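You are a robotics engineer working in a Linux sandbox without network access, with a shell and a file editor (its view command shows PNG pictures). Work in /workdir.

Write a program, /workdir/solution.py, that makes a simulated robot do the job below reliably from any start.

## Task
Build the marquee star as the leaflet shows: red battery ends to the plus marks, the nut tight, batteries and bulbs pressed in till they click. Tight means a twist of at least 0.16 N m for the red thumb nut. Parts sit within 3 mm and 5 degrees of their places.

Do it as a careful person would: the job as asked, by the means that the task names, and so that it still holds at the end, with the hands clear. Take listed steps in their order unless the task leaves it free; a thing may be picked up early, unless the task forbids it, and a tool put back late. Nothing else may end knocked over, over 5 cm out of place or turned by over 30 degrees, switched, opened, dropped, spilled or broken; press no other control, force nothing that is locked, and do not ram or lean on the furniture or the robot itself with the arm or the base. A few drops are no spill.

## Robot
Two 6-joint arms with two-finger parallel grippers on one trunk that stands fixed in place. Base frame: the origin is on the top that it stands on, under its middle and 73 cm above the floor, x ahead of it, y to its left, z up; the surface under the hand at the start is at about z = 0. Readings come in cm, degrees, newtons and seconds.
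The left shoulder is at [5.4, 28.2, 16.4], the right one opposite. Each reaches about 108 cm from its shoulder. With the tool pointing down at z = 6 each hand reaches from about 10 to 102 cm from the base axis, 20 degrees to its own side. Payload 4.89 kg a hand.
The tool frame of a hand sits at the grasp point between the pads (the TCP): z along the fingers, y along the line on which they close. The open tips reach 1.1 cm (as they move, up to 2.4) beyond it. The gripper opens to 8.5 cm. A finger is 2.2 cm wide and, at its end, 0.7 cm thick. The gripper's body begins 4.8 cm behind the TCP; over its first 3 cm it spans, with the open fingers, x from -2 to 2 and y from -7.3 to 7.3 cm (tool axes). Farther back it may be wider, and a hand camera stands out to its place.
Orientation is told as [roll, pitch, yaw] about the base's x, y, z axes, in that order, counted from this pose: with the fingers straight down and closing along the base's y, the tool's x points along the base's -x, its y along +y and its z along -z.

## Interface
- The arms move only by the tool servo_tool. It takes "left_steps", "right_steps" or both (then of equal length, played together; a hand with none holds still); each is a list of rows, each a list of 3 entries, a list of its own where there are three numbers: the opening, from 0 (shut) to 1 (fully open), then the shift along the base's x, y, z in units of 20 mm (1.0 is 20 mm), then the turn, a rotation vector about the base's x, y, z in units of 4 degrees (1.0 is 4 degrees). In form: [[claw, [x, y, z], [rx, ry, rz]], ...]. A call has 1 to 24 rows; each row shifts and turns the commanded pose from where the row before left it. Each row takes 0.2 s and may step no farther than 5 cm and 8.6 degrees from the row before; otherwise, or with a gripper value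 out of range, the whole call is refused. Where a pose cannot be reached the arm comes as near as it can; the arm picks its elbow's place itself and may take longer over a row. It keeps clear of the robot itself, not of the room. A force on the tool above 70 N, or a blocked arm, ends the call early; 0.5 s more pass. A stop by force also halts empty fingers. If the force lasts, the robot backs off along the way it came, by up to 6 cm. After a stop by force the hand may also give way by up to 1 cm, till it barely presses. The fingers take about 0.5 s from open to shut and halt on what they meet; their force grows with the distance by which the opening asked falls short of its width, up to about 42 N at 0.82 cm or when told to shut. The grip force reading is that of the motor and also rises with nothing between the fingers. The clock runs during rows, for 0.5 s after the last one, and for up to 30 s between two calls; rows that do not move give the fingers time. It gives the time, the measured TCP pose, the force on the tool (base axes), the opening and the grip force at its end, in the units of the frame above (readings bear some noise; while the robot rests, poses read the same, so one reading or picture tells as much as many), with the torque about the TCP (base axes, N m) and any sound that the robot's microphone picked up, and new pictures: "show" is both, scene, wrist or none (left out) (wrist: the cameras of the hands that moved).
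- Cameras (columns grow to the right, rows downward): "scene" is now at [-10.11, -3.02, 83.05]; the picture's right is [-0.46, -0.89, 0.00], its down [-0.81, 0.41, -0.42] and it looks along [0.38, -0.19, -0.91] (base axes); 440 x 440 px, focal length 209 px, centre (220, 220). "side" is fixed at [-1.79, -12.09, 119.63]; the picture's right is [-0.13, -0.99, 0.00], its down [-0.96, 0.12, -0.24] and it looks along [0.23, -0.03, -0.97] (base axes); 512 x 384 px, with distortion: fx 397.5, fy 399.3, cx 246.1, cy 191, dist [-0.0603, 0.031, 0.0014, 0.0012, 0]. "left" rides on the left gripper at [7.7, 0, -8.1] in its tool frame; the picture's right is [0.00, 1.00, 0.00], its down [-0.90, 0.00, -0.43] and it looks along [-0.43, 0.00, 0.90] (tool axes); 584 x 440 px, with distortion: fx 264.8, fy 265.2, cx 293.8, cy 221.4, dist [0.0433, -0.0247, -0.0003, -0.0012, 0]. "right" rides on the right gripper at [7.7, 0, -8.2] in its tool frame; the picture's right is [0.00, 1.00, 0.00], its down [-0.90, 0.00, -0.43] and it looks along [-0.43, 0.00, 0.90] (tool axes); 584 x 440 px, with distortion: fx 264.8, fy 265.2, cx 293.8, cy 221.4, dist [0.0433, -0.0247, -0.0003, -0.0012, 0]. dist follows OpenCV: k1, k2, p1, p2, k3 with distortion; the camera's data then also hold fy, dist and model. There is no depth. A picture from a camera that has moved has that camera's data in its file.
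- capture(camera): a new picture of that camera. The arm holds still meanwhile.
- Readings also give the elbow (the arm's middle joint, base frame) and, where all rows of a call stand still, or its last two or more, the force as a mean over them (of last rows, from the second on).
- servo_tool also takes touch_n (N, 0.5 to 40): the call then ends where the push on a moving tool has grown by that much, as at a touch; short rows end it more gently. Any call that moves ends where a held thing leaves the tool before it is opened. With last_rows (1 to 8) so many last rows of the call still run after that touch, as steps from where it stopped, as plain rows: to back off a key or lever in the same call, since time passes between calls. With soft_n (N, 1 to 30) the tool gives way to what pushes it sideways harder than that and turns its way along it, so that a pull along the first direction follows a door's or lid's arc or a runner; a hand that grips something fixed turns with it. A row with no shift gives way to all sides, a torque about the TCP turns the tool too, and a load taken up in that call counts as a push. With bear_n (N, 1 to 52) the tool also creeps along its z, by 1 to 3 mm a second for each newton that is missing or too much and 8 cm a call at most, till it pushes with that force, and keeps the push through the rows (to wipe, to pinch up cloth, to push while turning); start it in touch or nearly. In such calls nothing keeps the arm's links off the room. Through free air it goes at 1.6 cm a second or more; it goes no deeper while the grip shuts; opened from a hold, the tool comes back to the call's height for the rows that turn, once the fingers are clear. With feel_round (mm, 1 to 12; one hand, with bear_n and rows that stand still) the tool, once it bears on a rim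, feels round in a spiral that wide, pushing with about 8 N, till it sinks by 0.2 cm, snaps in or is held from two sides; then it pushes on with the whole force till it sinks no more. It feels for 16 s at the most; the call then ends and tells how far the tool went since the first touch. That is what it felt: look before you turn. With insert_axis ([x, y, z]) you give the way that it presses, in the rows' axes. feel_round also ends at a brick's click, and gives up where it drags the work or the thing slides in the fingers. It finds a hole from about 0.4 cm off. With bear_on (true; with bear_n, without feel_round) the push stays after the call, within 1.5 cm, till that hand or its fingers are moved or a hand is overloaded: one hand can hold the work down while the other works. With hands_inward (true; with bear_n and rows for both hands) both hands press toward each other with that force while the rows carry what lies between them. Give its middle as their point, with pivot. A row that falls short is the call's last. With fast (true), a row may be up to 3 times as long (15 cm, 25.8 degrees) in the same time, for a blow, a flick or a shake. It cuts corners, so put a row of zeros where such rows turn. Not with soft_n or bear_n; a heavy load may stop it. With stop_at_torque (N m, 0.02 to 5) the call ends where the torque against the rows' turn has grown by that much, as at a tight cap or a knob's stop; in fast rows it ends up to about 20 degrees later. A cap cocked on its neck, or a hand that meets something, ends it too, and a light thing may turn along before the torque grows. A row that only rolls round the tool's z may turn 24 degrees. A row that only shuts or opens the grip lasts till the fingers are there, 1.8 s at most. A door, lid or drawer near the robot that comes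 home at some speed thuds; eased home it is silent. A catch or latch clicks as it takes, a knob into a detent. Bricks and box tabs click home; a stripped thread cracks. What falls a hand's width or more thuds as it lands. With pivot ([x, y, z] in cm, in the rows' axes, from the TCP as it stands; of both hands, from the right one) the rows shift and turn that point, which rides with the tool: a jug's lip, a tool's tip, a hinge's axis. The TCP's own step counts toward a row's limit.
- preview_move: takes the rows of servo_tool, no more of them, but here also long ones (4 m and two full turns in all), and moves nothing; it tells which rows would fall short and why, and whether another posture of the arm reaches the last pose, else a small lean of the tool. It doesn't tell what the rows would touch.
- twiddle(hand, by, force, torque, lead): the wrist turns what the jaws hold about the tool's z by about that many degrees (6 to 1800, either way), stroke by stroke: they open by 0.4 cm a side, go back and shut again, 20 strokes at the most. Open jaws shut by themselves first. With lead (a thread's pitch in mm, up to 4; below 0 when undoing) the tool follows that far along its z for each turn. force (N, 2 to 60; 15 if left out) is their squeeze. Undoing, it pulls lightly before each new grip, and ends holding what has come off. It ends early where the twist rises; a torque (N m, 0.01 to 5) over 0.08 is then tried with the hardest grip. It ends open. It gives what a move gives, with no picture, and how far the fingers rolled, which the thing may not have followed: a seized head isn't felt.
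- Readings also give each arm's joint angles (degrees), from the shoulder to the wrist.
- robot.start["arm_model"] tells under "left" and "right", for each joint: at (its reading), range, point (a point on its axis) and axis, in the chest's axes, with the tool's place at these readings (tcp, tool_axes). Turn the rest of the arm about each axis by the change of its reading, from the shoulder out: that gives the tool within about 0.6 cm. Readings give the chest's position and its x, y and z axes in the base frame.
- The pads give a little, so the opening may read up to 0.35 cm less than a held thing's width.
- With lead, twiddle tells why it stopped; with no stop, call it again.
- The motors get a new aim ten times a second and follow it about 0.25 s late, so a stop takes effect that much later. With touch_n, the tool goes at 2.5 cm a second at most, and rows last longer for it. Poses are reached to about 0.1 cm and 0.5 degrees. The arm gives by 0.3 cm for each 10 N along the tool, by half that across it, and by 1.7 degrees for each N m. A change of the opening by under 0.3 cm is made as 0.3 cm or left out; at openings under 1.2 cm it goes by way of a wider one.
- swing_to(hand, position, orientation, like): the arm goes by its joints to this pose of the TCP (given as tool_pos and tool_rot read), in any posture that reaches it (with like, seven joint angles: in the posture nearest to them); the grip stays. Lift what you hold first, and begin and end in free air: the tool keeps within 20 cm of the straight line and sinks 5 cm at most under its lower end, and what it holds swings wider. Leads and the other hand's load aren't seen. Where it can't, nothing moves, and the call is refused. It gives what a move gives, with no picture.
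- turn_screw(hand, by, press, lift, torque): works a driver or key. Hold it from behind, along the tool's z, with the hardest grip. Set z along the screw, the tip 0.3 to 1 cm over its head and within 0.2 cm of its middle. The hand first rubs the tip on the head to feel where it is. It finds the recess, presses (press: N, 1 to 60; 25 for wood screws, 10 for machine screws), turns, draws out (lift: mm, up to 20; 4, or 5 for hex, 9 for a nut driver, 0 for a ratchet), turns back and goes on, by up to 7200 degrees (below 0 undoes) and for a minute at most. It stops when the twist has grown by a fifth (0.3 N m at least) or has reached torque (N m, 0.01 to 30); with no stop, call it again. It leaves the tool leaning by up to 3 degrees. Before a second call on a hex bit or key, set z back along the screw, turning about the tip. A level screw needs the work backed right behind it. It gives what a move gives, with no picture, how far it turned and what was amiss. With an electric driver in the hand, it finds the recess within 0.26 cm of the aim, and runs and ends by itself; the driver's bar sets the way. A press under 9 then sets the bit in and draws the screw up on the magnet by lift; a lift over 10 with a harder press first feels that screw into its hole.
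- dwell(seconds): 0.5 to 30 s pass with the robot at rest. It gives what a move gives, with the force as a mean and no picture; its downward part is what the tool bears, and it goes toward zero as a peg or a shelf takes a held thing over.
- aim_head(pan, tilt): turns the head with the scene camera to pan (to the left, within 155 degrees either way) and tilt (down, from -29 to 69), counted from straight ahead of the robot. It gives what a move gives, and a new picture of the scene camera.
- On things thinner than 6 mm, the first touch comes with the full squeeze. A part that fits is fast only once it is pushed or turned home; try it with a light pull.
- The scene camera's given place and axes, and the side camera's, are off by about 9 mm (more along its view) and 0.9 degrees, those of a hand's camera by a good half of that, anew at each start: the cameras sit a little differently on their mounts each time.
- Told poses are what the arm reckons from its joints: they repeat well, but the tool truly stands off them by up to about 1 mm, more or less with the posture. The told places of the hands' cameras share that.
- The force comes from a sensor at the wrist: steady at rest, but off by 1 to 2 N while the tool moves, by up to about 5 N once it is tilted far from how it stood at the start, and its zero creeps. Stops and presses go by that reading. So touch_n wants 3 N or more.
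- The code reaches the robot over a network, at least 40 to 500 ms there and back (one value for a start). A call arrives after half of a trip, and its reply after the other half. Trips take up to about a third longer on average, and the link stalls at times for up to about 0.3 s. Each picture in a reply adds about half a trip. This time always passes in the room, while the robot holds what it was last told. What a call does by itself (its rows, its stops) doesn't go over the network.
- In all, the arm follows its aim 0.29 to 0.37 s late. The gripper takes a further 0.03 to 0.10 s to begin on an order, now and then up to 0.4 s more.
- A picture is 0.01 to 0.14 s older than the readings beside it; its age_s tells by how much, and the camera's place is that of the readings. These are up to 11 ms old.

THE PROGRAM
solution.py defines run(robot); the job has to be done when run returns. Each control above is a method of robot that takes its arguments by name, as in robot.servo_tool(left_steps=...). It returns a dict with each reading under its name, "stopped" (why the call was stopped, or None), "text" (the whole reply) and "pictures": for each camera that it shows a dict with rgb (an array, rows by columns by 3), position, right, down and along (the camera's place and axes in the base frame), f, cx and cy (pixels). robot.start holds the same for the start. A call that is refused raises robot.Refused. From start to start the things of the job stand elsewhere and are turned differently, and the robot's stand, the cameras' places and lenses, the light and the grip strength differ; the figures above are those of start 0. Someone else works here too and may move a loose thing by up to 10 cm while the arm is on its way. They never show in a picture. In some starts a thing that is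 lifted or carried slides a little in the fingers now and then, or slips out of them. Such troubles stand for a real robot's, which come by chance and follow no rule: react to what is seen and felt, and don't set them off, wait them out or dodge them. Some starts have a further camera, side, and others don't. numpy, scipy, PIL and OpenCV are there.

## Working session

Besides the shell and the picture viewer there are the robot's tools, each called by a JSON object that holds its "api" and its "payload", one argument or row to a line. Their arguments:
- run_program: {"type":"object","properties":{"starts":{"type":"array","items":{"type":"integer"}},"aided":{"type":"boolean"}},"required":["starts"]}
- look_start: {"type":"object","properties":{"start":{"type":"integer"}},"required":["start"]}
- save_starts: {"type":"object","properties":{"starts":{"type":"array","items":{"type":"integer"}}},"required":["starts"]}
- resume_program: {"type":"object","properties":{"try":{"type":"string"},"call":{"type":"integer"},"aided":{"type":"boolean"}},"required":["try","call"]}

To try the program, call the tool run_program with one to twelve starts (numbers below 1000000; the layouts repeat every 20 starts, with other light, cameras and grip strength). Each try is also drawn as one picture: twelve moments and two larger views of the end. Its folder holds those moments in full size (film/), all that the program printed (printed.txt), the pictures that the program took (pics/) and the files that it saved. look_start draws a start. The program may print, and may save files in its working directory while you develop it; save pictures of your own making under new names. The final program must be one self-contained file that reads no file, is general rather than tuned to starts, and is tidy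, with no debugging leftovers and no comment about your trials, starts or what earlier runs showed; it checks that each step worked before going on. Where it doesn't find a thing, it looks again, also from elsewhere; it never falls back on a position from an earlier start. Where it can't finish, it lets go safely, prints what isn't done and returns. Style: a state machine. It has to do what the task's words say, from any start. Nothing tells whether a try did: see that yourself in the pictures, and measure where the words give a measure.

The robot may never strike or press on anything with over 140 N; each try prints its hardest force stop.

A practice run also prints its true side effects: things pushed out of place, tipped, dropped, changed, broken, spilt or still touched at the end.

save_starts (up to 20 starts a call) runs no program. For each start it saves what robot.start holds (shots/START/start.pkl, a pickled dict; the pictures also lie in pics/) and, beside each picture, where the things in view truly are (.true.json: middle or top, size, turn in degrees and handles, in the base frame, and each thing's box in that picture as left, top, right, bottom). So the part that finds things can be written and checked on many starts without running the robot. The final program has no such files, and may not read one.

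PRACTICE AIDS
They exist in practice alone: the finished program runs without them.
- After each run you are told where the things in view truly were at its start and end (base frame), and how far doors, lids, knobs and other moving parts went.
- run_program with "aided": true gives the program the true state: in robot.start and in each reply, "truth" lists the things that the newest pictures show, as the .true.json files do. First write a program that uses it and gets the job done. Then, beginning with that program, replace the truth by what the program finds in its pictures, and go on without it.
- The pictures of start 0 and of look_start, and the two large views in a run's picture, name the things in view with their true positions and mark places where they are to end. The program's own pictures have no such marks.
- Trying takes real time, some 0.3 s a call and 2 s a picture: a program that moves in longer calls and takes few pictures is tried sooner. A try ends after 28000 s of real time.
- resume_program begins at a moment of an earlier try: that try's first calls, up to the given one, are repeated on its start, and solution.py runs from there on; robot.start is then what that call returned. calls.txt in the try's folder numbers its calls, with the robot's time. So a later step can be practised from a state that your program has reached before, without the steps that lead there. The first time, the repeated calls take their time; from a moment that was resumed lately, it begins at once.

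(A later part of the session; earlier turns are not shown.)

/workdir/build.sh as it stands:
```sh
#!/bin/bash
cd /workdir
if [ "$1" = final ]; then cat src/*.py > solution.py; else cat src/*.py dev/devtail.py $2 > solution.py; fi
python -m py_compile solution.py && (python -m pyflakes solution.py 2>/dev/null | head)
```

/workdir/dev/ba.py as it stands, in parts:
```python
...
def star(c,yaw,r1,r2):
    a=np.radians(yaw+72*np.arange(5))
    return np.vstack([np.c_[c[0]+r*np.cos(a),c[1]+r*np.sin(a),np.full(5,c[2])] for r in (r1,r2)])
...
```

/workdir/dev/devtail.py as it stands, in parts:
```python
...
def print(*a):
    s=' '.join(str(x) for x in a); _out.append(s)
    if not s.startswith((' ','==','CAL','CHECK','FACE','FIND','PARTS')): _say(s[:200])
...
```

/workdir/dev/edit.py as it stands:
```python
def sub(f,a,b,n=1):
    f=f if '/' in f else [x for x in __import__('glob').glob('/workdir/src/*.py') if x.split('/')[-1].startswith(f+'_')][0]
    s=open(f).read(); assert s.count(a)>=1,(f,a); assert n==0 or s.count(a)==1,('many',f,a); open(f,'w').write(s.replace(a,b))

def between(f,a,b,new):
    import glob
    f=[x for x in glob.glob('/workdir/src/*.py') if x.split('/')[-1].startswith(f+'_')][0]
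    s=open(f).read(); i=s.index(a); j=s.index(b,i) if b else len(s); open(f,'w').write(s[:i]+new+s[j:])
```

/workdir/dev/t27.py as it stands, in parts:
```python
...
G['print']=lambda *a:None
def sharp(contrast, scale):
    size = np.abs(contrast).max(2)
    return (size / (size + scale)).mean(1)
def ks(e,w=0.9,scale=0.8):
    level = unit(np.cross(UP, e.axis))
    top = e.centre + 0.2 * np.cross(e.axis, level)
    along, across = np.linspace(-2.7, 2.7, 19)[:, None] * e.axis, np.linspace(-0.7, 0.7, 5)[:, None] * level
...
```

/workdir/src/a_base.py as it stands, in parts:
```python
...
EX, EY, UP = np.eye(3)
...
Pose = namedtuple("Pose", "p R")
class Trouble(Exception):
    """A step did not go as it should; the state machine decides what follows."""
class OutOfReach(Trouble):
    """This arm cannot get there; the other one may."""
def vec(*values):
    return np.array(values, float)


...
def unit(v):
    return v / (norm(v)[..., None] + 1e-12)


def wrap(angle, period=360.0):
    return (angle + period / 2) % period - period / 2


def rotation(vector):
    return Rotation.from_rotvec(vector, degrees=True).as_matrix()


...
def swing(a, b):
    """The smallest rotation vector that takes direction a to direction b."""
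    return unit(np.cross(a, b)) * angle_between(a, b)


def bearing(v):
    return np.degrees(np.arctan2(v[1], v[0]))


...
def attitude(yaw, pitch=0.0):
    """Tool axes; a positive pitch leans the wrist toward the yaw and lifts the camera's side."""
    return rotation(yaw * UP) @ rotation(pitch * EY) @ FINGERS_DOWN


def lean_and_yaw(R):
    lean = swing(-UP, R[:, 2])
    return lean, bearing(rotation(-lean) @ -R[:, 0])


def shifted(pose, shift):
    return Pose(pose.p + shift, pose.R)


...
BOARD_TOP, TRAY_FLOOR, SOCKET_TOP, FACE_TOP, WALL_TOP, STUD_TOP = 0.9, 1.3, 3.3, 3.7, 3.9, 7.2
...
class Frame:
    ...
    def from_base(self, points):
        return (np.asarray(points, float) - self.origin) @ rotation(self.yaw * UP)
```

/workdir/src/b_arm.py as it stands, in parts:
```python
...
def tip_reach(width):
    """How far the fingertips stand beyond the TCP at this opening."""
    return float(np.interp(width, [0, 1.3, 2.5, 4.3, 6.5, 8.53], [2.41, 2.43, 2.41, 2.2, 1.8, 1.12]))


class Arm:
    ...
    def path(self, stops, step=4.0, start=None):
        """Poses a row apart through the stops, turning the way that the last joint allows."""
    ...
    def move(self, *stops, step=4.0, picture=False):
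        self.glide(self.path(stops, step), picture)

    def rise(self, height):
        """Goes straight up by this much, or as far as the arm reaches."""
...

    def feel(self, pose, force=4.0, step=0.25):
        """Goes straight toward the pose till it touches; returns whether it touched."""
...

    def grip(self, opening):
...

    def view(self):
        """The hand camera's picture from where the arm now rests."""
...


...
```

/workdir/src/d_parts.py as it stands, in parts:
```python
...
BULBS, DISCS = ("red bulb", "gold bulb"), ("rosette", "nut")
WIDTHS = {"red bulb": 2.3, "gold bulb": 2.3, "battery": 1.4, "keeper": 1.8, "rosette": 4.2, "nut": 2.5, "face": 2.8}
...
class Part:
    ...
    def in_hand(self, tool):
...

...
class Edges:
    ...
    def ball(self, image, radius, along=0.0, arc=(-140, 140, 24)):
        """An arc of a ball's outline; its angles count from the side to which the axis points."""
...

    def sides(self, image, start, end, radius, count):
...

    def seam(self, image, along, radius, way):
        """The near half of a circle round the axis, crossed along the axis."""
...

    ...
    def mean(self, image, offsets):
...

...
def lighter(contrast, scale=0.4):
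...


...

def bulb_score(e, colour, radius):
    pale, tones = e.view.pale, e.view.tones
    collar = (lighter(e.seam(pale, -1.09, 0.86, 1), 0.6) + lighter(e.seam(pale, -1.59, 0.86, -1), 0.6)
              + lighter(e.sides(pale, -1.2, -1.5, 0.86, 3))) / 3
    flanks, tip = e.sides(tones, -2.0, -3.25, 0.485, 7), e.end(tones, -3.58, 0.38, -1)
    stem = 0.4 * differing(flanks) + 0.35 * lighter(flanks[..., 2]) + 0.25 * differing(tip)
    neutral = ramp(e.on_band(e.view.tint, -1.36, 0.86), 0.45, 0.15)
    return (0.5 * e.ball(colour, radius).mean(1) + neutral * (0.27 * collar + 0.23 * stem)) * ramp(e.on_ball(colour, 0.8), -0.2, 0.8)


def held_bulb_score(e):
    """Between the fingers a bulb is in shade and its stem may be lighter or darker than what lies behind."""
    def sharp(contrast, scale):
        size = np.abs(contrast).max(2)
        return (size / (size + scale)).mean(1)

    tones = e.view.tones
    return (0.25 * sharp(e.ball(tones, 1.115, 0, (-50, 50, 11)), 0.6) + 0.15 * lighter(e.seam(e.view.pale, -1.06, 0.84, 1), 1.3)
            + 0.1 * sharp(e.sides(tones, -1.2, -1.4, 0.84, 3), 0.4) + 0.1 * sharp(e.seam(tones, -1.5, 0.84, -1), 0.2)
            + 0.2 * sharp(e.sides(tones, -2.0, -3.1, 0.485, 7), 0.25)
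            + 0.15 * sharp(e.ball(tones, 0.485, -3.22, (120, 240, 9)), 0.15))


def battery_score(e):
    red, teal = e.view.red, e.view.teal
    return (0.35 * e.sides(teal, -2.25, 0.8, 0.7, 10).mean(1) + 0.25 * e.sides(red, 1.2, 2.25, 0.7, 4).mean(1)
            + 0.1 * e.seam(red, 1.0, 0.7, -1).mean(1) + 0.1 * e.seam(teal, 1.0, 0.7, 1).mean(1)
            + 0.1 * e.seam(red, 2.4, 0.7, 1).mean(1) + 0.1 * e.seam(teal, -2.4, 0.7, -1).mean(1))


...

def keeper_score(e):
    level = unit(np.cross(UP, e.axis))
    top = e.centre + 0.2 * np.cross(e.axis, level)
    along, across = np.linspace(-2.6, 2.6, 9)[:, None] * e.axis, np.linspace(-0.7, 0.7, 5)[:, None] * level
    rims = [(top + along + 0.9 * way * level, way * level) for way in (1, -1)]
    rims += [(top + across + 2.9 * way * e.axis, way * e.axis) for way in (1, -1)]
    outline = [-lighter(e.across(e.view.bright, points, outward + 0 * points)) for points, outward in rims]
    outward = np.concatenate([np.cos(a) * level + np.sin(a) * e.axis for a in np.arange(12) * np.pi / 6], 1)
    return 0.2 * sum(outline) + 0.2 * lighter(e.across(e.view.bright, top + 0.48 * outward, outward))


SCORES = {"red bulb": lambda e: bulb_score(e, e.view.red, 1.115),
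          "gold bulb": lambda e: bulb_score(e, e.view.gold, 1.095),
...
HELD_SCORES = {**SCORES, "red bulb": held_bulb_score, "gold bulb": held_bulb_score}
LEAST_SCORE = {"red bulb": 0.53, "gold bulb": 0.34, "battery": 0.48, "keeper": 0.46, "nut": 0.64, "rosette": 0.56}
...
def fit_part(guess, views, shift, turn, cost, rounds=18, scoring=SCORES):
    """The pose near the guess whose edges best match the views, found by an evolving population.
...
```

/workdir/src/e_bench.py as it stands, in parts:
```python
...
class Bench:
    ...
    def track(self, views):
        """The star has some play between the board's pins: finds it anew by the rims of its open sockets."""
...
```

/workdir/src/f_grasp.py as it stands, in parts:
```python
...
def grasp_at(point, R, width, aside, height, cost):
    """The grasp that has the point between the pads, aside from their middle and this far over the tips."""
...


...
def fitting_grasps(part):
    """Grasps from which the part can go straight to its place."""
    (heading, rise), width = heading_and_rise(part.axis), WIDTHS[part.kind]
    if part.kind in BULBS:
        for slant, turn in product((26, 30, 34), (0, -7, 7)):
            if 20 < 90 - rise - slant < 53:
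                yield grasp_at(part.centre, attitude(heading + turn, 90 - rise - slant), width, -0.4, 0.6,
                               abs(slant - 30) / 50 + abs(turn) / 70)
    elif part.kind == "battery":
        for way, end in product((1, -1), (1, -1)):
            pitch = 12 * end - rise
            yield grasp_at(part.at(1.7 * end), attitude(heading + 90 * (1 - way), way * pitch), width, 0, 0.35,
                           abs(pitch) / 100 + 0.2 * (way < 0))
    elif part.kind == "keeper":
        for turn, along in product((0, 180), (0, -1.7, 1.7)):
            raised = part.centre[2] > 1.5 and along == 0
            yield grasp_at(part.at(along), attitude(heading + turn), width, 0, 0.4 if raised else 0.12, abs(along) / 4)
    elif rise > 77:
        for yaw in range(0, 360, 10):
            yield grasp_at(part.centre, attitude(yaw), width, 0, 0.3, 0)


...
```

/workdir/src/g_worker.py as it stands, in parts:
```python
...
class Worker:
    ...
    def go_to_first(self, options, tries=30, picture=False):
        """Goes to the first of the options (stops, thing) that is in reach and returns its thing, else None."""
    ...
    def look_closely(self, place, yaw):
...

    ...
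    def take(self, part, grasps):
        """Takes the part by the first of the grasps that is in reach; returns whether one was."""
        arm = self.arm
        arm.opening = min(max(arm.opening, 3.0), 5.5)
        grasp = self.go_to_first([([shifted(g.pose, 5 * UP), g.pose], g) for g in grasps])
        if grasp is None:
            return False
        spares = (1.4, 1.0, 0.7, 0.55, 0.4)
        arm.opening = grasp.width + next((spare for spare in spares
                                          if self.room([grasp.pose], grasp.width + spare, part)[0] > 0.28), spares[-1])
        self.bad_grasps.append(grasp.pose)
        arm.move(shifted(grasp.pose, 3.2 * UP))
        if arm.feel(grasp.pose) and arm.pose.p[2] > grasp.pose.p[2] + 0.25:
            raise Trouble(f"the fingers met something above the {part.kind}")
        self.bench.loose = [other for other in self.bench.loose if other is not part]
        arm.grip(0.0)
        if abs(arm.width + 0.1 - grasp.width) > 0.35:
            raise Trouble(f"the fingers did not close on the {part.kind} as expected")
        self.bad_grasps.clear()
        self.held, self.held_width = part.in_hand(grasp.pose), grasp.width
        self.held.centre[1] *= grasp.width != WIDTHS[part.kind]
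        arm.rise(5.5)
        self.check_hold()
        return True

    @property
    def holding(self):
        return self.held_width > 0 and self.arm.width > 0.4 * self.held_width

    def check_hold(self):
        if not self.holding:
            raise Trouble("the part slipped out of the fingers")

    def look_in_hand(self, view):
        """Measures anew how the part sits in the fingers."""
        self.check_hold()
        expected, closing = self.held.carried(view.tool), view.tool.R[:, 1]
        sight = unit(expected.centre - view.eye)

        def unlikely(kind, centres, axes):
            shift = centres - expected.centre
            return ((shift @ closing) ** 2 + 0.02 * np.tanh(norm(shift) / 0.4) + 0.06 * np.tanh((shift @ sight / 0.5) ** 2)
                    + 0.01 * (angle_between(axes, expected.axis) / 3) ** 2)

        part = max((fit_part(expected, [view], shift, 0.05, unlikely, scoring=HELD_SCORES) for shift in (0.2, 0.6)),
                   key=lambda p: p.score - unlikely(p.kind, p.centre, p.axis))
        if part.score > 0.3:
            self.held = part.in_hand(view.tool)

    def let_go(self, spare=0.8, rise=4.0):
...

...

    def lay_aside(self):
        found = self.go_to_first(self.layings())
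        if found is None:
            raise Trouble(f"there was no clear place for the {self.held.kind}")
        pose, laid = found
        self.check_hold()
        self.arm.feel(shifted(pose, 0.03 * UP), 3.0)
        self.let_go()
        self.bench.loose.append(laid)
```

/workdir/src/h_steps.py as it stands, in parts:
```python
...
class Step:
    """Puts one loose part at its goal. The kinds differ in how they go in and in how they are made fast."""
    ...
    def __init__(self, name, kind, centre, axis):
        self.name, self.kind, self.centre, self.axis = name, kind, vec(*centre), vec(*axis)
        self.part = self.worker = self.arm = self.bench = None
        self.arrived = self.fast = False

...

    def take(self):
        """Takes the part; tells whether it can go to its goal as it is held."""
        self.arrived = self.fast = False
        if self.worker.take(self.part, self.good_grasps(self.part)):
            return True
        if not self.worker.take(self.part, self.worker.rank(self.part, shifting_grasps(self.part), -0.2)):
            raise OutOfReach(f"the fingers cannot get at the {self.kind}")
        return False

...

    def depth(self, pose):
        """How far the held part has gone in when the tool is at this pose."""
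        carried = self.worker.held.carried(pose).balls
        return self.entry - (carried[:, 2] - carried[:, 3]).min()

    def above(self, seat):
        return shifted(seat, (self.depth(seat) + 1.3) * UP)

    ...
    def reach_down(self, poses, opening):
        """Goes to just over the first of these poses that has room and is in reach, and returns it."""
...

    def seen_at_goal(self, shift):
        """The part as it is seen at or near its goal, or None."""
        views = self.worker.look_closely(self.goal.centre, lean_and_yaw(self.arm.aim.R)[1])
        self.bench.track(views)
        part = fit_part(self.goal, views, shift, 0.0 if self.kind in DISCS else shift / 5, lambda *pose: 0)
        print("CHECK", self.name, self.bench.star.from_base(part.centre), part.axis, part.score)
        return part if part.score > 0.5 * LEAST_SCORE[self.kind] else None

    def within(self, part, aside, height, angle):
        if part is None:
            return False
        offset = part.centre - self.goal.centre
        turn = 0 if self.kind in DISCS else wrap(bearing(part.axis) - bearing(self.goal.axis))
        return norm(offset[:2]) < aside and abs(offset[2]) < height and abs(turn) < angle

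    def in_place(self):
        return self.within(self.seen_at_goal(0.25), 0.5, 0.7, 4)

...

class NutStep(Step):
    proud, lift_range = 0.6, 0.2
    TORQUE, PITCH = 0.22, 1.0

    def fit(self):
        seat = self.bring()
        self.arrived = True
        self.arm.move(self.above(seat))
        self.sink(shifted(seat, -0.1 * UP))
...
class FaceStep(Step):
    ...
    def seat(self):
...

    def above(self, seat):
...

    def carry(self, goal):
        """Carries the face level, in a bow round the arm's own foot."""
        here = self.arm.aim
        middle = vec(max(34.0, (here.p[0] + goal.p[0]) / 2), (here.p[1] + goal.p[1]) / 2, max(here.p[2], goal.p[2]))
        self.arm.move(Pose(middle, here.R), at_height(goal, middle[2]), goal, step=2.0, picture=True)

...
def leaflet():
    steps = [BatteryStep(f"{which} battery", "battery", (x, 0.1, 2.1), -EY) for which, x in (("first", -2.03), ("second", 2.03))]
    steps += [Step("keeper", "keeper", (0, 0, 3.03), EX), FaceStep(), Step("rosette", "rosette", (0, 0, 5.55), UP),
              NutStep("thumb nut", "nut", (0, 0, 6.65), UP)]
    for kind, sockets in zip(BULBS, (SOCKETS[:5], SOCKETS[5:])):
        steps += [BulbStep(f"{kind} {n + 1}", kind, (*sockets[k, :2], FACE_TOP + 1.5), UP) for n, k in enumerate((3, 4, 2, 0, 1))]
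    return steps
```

```bash
cd /workdir; grep -A16 "== star face:locate" runs/017_start30/log.txt | cut -c1-220 | head -40; python - <<'E'
import pickle
L=pickle.load(open('/workdir/runs/017_start30/log.pkl','rb'))
k=0
for n,tag,name,kw,r in L:
    if tag=='star face:take' and k<3: print(n,r['text'][:700]); k+=1
E
python - <<'E'
import json,glob
for s in range(20):
    f=glob.glob(f'/workdir/shots/{s}/pics/*true.json')
    T={}
    for x in f:
        d=json.load(open(x)); d=d if isinstance(d,list) else d.get('things',d)
        for t in d:
            if isinstance(t,dict) and t.get('name') in('star face','star tray','marquee star tray') or isinstance(t,dict) and 'tray' in t.get('name',''): T[t['name']]=(t.get('centre'),t.get('yaw'))
    print(s,T)
E
```

```text
== star face:locate [107 228.4]
FIND FACE Frame(origin=array([ 25.16, -55.6 ,   0.  ]), yaw=np.float64(-14.0)) 0.77846223
FACE 8 [ 0.03 -0.05  0.05  0.64  0.17 -0.2 ] 0.03991402891151097
FACE 20 [-0.01 -0.04 -0.02 -0.75  0.13  0.07] 0.12508043585468442
== star face:take [112 235.9]
    [113] no: right hand would fall short: row 10 (row 10: the arm would meet the robot's body; short by 0.5 cm and 0.0 degr
    [114] no: right hand would fall short: row 24 (row 24: the arm would meet the robot's body; short by 0.4 cm and 0.0 degr
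    [115] no: right hand would fall short: row 14 (row 14: the arm would meet the robot's body; short by 0.5 cm and 0.0 degr
    [116] no: right hand would fall short: row 24 (row 24: the arm would meet the robot's body; short by 0.5 cm and 0.0 degr
    [117] no: right hand would fall short: row 18 (row 18: the arm would meet the robot's body; short by 0.5 cm and 0.0 degr
    [118] no: right hand would fall short: row 24 (row 24: the arm would meet the robot's body; short by 0.4 cm and 0.0 degr
star face: the star face is out of reach
== star face:recover [118 235.9]
    [119 237.4] servo_t [30.94, -60.21, 15.67] F [-0.2, 1.7, 0.8] w 8.53 
  TRACK 10 [-0.11 -0.2   0.07] 0.28 [-0.18 -0.03 -0.  ] 0.36
== star face:locate [126 254.7]
    [127] no: left hand would fall short: row 7, 8, 9, 10, 11 (row 7: joint 3 at its end (1 is at the shoulder); short by 1.
    [128] no: left hand would fall short: row 20, 21, 22, 23, 24 (row 20: joint 3 at its end (1 is at the shoulder); short b
    [129] no: left hand would fall short: row 7, 8, 9, 10, 11, 12 (row 7: joint 3 at its end (1 is at the shoulder); short b
    [130] no: left hand would fall short: row 19, 20, 21, 22, 23, 24 (row 19: joint 3 at its end (1 is at the shoulder); sho
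    [131] no: left hand would fall short: row 8, 9, 10, 11 (row 8: joint 3 at its end (1 is at the shoulder); short by 1.3 c
    [132] no: left hand would fall short: row 21, 22, 23, 24 (row 21: joint 3 at its end (1 is at the shoulder); short by 3.
    [133] no: left hand would fall short: row 7, 8, 9, 10, 11, 12, 13 (row 7: joint 3 at its end (1 is at the shoulder); sho
    [134] no: left hand would fall short: row 18, 19, 20, 21, 22, 23, 24 (row 18: joint 3 at its end (1 is at the shoulder);
    [135] no: left hand would fall short: row 10, 11 (row 10: joint 3 at its end (1 is at the shoulder); short by 2.5 cm and
    [136] no: left hand would fall short: row 22, 23, 24 (row 22: joint 3 at its end (1 is at the shoulder); short by 1.1 cm
    [137] no: left hand would fall short: row 7, 8, 9, 10, 11 (row 7: joint 3 at its end (1 is at the shoulder); short by 2.
    [138] no: left hand would fall short: row 20, 21, 22, 23, 24 (row 20: joint 3 at its end (1 is at the shoulder); short b
    [139] no: left hand would fall short: row 6, 7, 8, 9, 10, 11 (row 6: joint 3 at its end (1 is at the shoulder); short by
    [140] no: left hand would fall short: row 19, 20, 21, 22, 23, 24 (row 19: joint 3 at its end (1 is at the shoulder); sho
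    [141] no: left hand would fall short: row 7, 8, 9, 10 (row 7: joint 3 at its end (1 is at the shoulder); short by 0.6 cm
    [142] no: left hand would fall short: row 21, 22, 23, 24 (row 21: joint 3 at its end (1 is at the shoulder); short by 3.
--
== star face:locate [216 282.2]
FIND FACE Frame(origin=array([ 25.16, -55.66,   0.  ]), yaw=np.float64(-14.0)) 0.7827493
FACE 8 [ 0.02 -0.04  0.05  0.71  0.19 -0.18] 0.03973513041148635
FACE 20 [-0.    0.01  0.01 -0.76  0.15  0.05] 0.07687326070956146
== star face:take [221 289.8]
    [222] no: right hand would fall short: row 10 (row 10: the arm would meet the robot's body; short by 0.5 cm and 0.0 degr
    [223] no: right hand would fall short: row 24 (row 24: the arm would meet the robot's body; short by 0.5 cm and 0.0 degr
113 right hand would fall short: row 10 (row 10: the arm would meet the robot's body; short by 0.5 cm and 0.0 degrees; no clear posture reaches the last pose from here; it does with the tool turned by [-8.0, 13.0, 0.0] degrees about the base axes)
114 right hand would fall short: row 24 (row 24: the arm would meet the robot's body; short by 0.4 cm and 0.0 degrees; no clear posture reaches the last pose from here; it does with the tool turned by [-8.0, 13.0, 0.0] degrees about the base axes)
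115 right hand would fall short: row 14 (row 14: the arm would meet the robot's body; short by 0.5 cm and 0.0 degrees; no clear posture reaches the last pose from here; it does with the tool turned by [-8.0, -13.0, 0.0] degrees about the base axes)
0 {'star face': ([24.4, -63.1, 1.8], 93.0)}
1 {'star face': ([30.8, -59.7, 1.8], -117.0)}
2 {'star face': ([25.4, -65.4, 1.8], 40.0)}
3 {'star face': ([25.3, -63.4, 1.8], -112.0)}
4 {'star face': ([29.3, -59.9, 1.8], 129.0)}
5 {'star face': ([29.4, -48.5, 1.8], 106.0)}
6 {'star face': ([24.4, -61.5, 1.8], -7.0)}
7 {'star face': ([27.7, -59.2, 1.8], 169.0)}
8 {'star face': ([24.9, -64.4, 1.8], 95.0)}
9 {'star face': ([30.6, -55.6, 1.8], 103.0)}
10 {'star face': ([25.2, -56.9, 1.8], -176.0)}
11 {'star face': ([29.1, -56.3, 1.8], 114.0)}
12 {'star face': ([32.1, -54.5, 1.8], 8.0)}
13 {'star face': ([31.9, -55.0, 1.8], -54.0)}
14 {'star face': ([28.8, -56.8, 1.8], -18.0)}
15 {'star face': ([27.8, -50.8, 1.8], -89.0)}
16 {'star face': ([30.0, -65.3, 1.8], -114.0)}
17 {'star face': ([34.1, -59.8, 1.8], -61.0)}
18 {'star face': ([27.2, -58.1, 1.8], 15.0)}
19 {'star face': ([24.0, -63.7, 1.8], 103.0)}
```

```bash
cd /workdir; cat dev/edit.py; cat > dev/e.py <<'E'
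from edit import *
# scores
between('d','def held_bulb_score','def battery_score','''def held_bulb_score(e):
    """Between the fingers a bulb is in shade and its stem may be lighter or darker than what lies behind."""
    tones = e.view.tones
    return (0.25 * sharp(e.ball(tones, 1.115, 0, (-50, 50, 11)), 0.6) + 0.15 * lighter(e.seam(e.view.pale, -1.06, 0.84, 1), 1.3)
            + 0.1 * sharp(e.sides(tones, -1.2, -1.4, 0.84, 3), 0.4) + 0.1 * sharp(e.seam(tones, -1.5, 0.84, -1), 0.2)
            + 0.2 * sharp(e.sides(tones, -2.0, -3.1, 0.485, 7), 0.25)
            + 0.15 * sharp(e.ball(tones, 0.485, -3.22, (120, 240, 9)), 0.15))


''')
sub('d','def bulb_score(','''def sharp(contrast, scale):
    size = np.abs(contrast).max(2)
    return (size / (size + scale)).mean(1)


def bulb_score(''')
between('d','def keeper_score','SCORES = {','''def keeper_edges(e, image, count):
    """Contrasts across the keeper's two sides, its two ends and the rim of its hole."""
    level = unit(np.cross(UP, e.axis))
    top = e.centre + 0.2 * np.cross(e.axis, level)
    along, across = np.linspace(-2.6, 2.6, count)[:, None] * e.axis, np.linspace(-0.7, 0.7, 5)[:, None] * level
    radial = np.concatenate([np.cos(a) * level + np.sin(a) * e.axis for a in np.arange(12) * np.pi / 6], 1)
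    rims = [(top + along + 0.9 * way * level, way * level) for way in (1, -1)]
    rims += [(top + across + 2.9 * way * e.axis, way * e.axis) for way in (1, -1)] + [(top + 0.48 * radial, -radial)]
    return [e.across(image, points, outward + 0 * points) for points, outward in rims]


def keeper_score(e):
    return -0.2 * sum(lighter(contrast) for contrast in keeper_edges(e, e.view.bright, 9))


def laid_keeper_score(e):
    """Over the batteries the keeper's sides show by their colour more than by their darkness."""
    return np.dot([0.35, 0.35, 0.15, 0.15, 0], [sharp(contrast, 0.4) for contrast in keeper_edges(e, e.view.tones, 19)])


''')
# lifting off a peg, in-hand turn
sub('g','''        arm.grip(0.0)
        if abs(arm.width + 0.1 - grasp.width) > 0.35:
            raise Trouble(f"the fingers did not close on the {part.kind} as expected")
''','''        if part.kind == "keeper":
            self.ease_off()
        else:
            arm.grip(0.0)
        if abs(arm.width + 0.1 - grasp.width) > 0.35:
            raise Trouble(f"the fingers did not close on the {part.kind} as expected")
''')
sub('g','''    @property
    def holding(self):''','''    def ease_off(self):
        """Grips a part that may sit on a peg, yields to the load of that grip and lifts it gently clear."""
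        arm, opening = self.arm, self.arm.opening
        for last in (False, False, True):
            free = arm.pose.p
            arm.grip(0.0)
            arm.move(shifted(arm.aim, arm.pose.p - free))
            start = arm.aim
            if not arm.feel(shifted(start, 1.4 * UP), 4.0, 0.1) or last:
                break
            arm.move(start)
            arm.grip(opening)

    @property
    def holding(self):''')
sub('g','''        part = max((fit_part(expected, [view], shift, 0.05, unlikely, scoring=HELD_SCORES) for shift in (0.2, 0.6)),''',
'''        turn = 0.05 if expected.kind in BULBS + ("battery",) else 0.0
        part = max((fit_part(expected, [view], shift, turn, unlikely, scoring=HELD_SCORES) for shift in (0.2, 0.6)),''')
# steps
between('h','    def seen_at_goal','    def within','''    def seen_at_goal(self, shift):
        """The part as it is seen at or near its goal, or None."""
        self.views = self.worker.look_closely(self.goal.centre, lean_and_yaw(self.arm.aim.R)[1])
        self.bench.track(self.views)
        part = fit_part(self.goal, self.views, shift, 0.0 if self.kind in DISCS else shift / 5, lambda *pose: 0)
        print("CHECK", self.name, self.bench.star.from_base(part.centre), part.axis, part.score)
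        return part if part.score > 0.5 * LEAST_SCORE[self.kind] else None

''')
sub('h','self.part = self.worker = self.arm = self.bench = None','self.part = self.worker = self.arm = self.bench = self.views = None')
sub('h','''        return self.within(self.seen_at_goal(0.25), 0.5, 0.7, 4)''','''        return self.within(self.seen_at_goal(0.25), 0.5, 0.7, 25)''')
sub('h','class NutStep(Step):','''class KeeperStep(Step):
    """The keeper turns freely on the stud; where it has turned, the fingers square it up."""

    def askew(self):
        """The angle by which the keeper is turned, or None if it does not lie at its goal."""
        if not super().in_place():
            return None
        goal = self.goal
        part = fit_part(goal, self.views, 0.25, 0.1, lambda _, centres, axes: 5 * np.abs(axes[:, 2])
                        + 0.5 * np.abs(centres[:, 2] - goal.centre[2]), scoring={"keeper": laid_keeper_score})
        print("CHECK askew", wrap(bearing(part.axis) - bearing(goal.axis), 180))
        return abs(wrap(bearing(part.axis) - bearing(goal.axis), 180))

    def secure(self):
        for allowed in (2.0, 2.5, 3.5):
            angle = self.askew()
            self.fast = angle is not None and angle < allowed
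            if angle is None or self.fast or allowed == 3.5:
                return
            poses = [grasp_at(self.goal.centre, attitude(self.bench.star.yaw + turn), WIDTHS["keeper"], 0, 0.4, 0).pose
                     for turn in (0, 180)]
            if not self.arm.feel(self.reach_down(poses, WIDTHS["keeper"] + 1.4)):
                self.arm.grip(0.0)
            self.worker.let_go(self.spare, 5.5)

    def near_goal(self):
        return self.arrived and super().in_place()

    def in_place(self):
        return self.fast


class NutStep(Step):''')
sub('h','Step("keeper", "keeper"','KeeperStep("keeper", "keeper"')
between('h','''    def take(self):
        arm, face = self.arm, self.face''','''    def lay_aside(self):
        """Lays the face back''','''    def grasps(self):
        """Tool poses round the boss: upright ones first, then leaning ones for a face that lies near the arm's foot."""
        normal = self.face.R[:, 2]
        yaws = sorted((bearing(self.face.R[:, 0]) + 72 * k for k in range(5)), key=lambda yaw: abs(wrap(yaw - 10)))
        for pitch, yaw in product((0, 10, -10, 22, -22, 34), yaws[:3]):
            yield grasp_at(self.face.p + 0.7 * normal, rotation(swing(UP, normal)) @ attitude(yaw, pitch), WIDTHS["face"],
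                           0, 0.5 - abs(pitch) / 50, 0).pose

    def take(self):
        arm, face = self.arm, self.face
        self.arrived, arm.opening = False, 4.4
        pose = self.worker.go_to_first([([shifted(pose, 5 * UP), pose], pose) for pose in self.grasps()])
        if pose is None:
            raise OutOfReach("the star face is out of reach")
        if arm.feel(pose) and arm.pose.p[2] > pose.p[2] + 0.3:
            raise Trouble("the fingers met something above the star face")
        arm.grip(0.0)
        if abs(arm.width + 0.1 - WIDTHS["face"]) > 0.35:
            raise Trouble("the fingers did not close on the boss of the star face")
        self.worker.held_width = WIDTHS["face"]
        self.in_hand = Pose((face.p - pose.p) @ pose.R, pose.R.T @ face.R)
        arm.rise(self.above(self.seat()).p[2] - arm.aim.p[2])
        self.worker.check_hold()
        return True

''')
between('h','''    def above(self, seat):
        return shifted(seat, (self.entry + 1.5''','    def carry(self','''    def depth(self, pose):
        return self.entry - (pose.p + pose.R @ self.in_hand.p)[2] + FACE_TOP - SOCKET_TOP

''')
E
python dev/e.py && ./build.sh && grep -n "alike(stops" src/g_worker.py
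```

```text
def sub(f,a,b,n=1):
    f=f if '/' in f else [x for x in __import__('glob').glob('/workdir/src/*.py') if x.split('/')[-1].startswith(f+'_')][0]
    s=open(f).read(); assert s.count(a)>=1,(f,a); assert n==0 or s.count(a)==1,('many',f,a); open(f,'w').write(s.replace(a,b))

def between(f,a,b,new):
    import glob
    f=[x for x in glob.glob('/workdir/src/*.py') if x.split('/')[-1].startswith(f+'_')][0]
    s=open(f).read(); i=s.index(a); j=s.index(b,i) if b else len(s); open(f,'w').write(s[:i]+new+s[j:])
43:            if any(alike(stops[0], pose, 1.5, 12) for pose in failed):
```

```bash
cd /workdir; cat > dev/e.py <<'E'
from edit import *
sub('h','(0, 10, -10, 22, -22, 34)','(0, 13, -13, 26, -26, 39)')
sub('h','0, 0.5 - abs(pitch) / 50, 0).pose','-0.55 * np.sign(pitch), 0.5 - abs(pitch) / 125, 0).pose')
E
python dev/e.py && ./build.sh && python - <<'E'
import sys; sys.path.insert(0,'dev')
from common import *
for p in (0,13,-13,26,-26,39):
    g=grasp_at(vec(0,0,.7),attitude(0,p),2.8,-0.55*np.sign(p),0.5-abs(p)/125,0).pose
    print(p,[ (g.p+g.R@vec(x,0,tip_reach(2.8))).round(2) for x in(-1.1,1.1)])
E
```

```text
0 [array([1.1, 0. , 0.2]), array([-1.1,  0. ,  0.2])]
13 [array([0.45, 0.  , 0.19]), array([-1.7 ,  0.  ,  0.69])]
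-13 [array([1.7 , 0.  , 0.69]), array([-0.45,  0.  ,  0.19])]
26 [array([0.37, 0.  , 0.2 ]), array([-1.61,  0.  ,  1.16])]
-26 [array([1.61, 0.  , 1.16]), array([-0.37,  0.  ,  0.2 ])]
39 [array([0.31, 0.  , 0.21]), array([-1.4 ,  0.  ,  1.59])]
```

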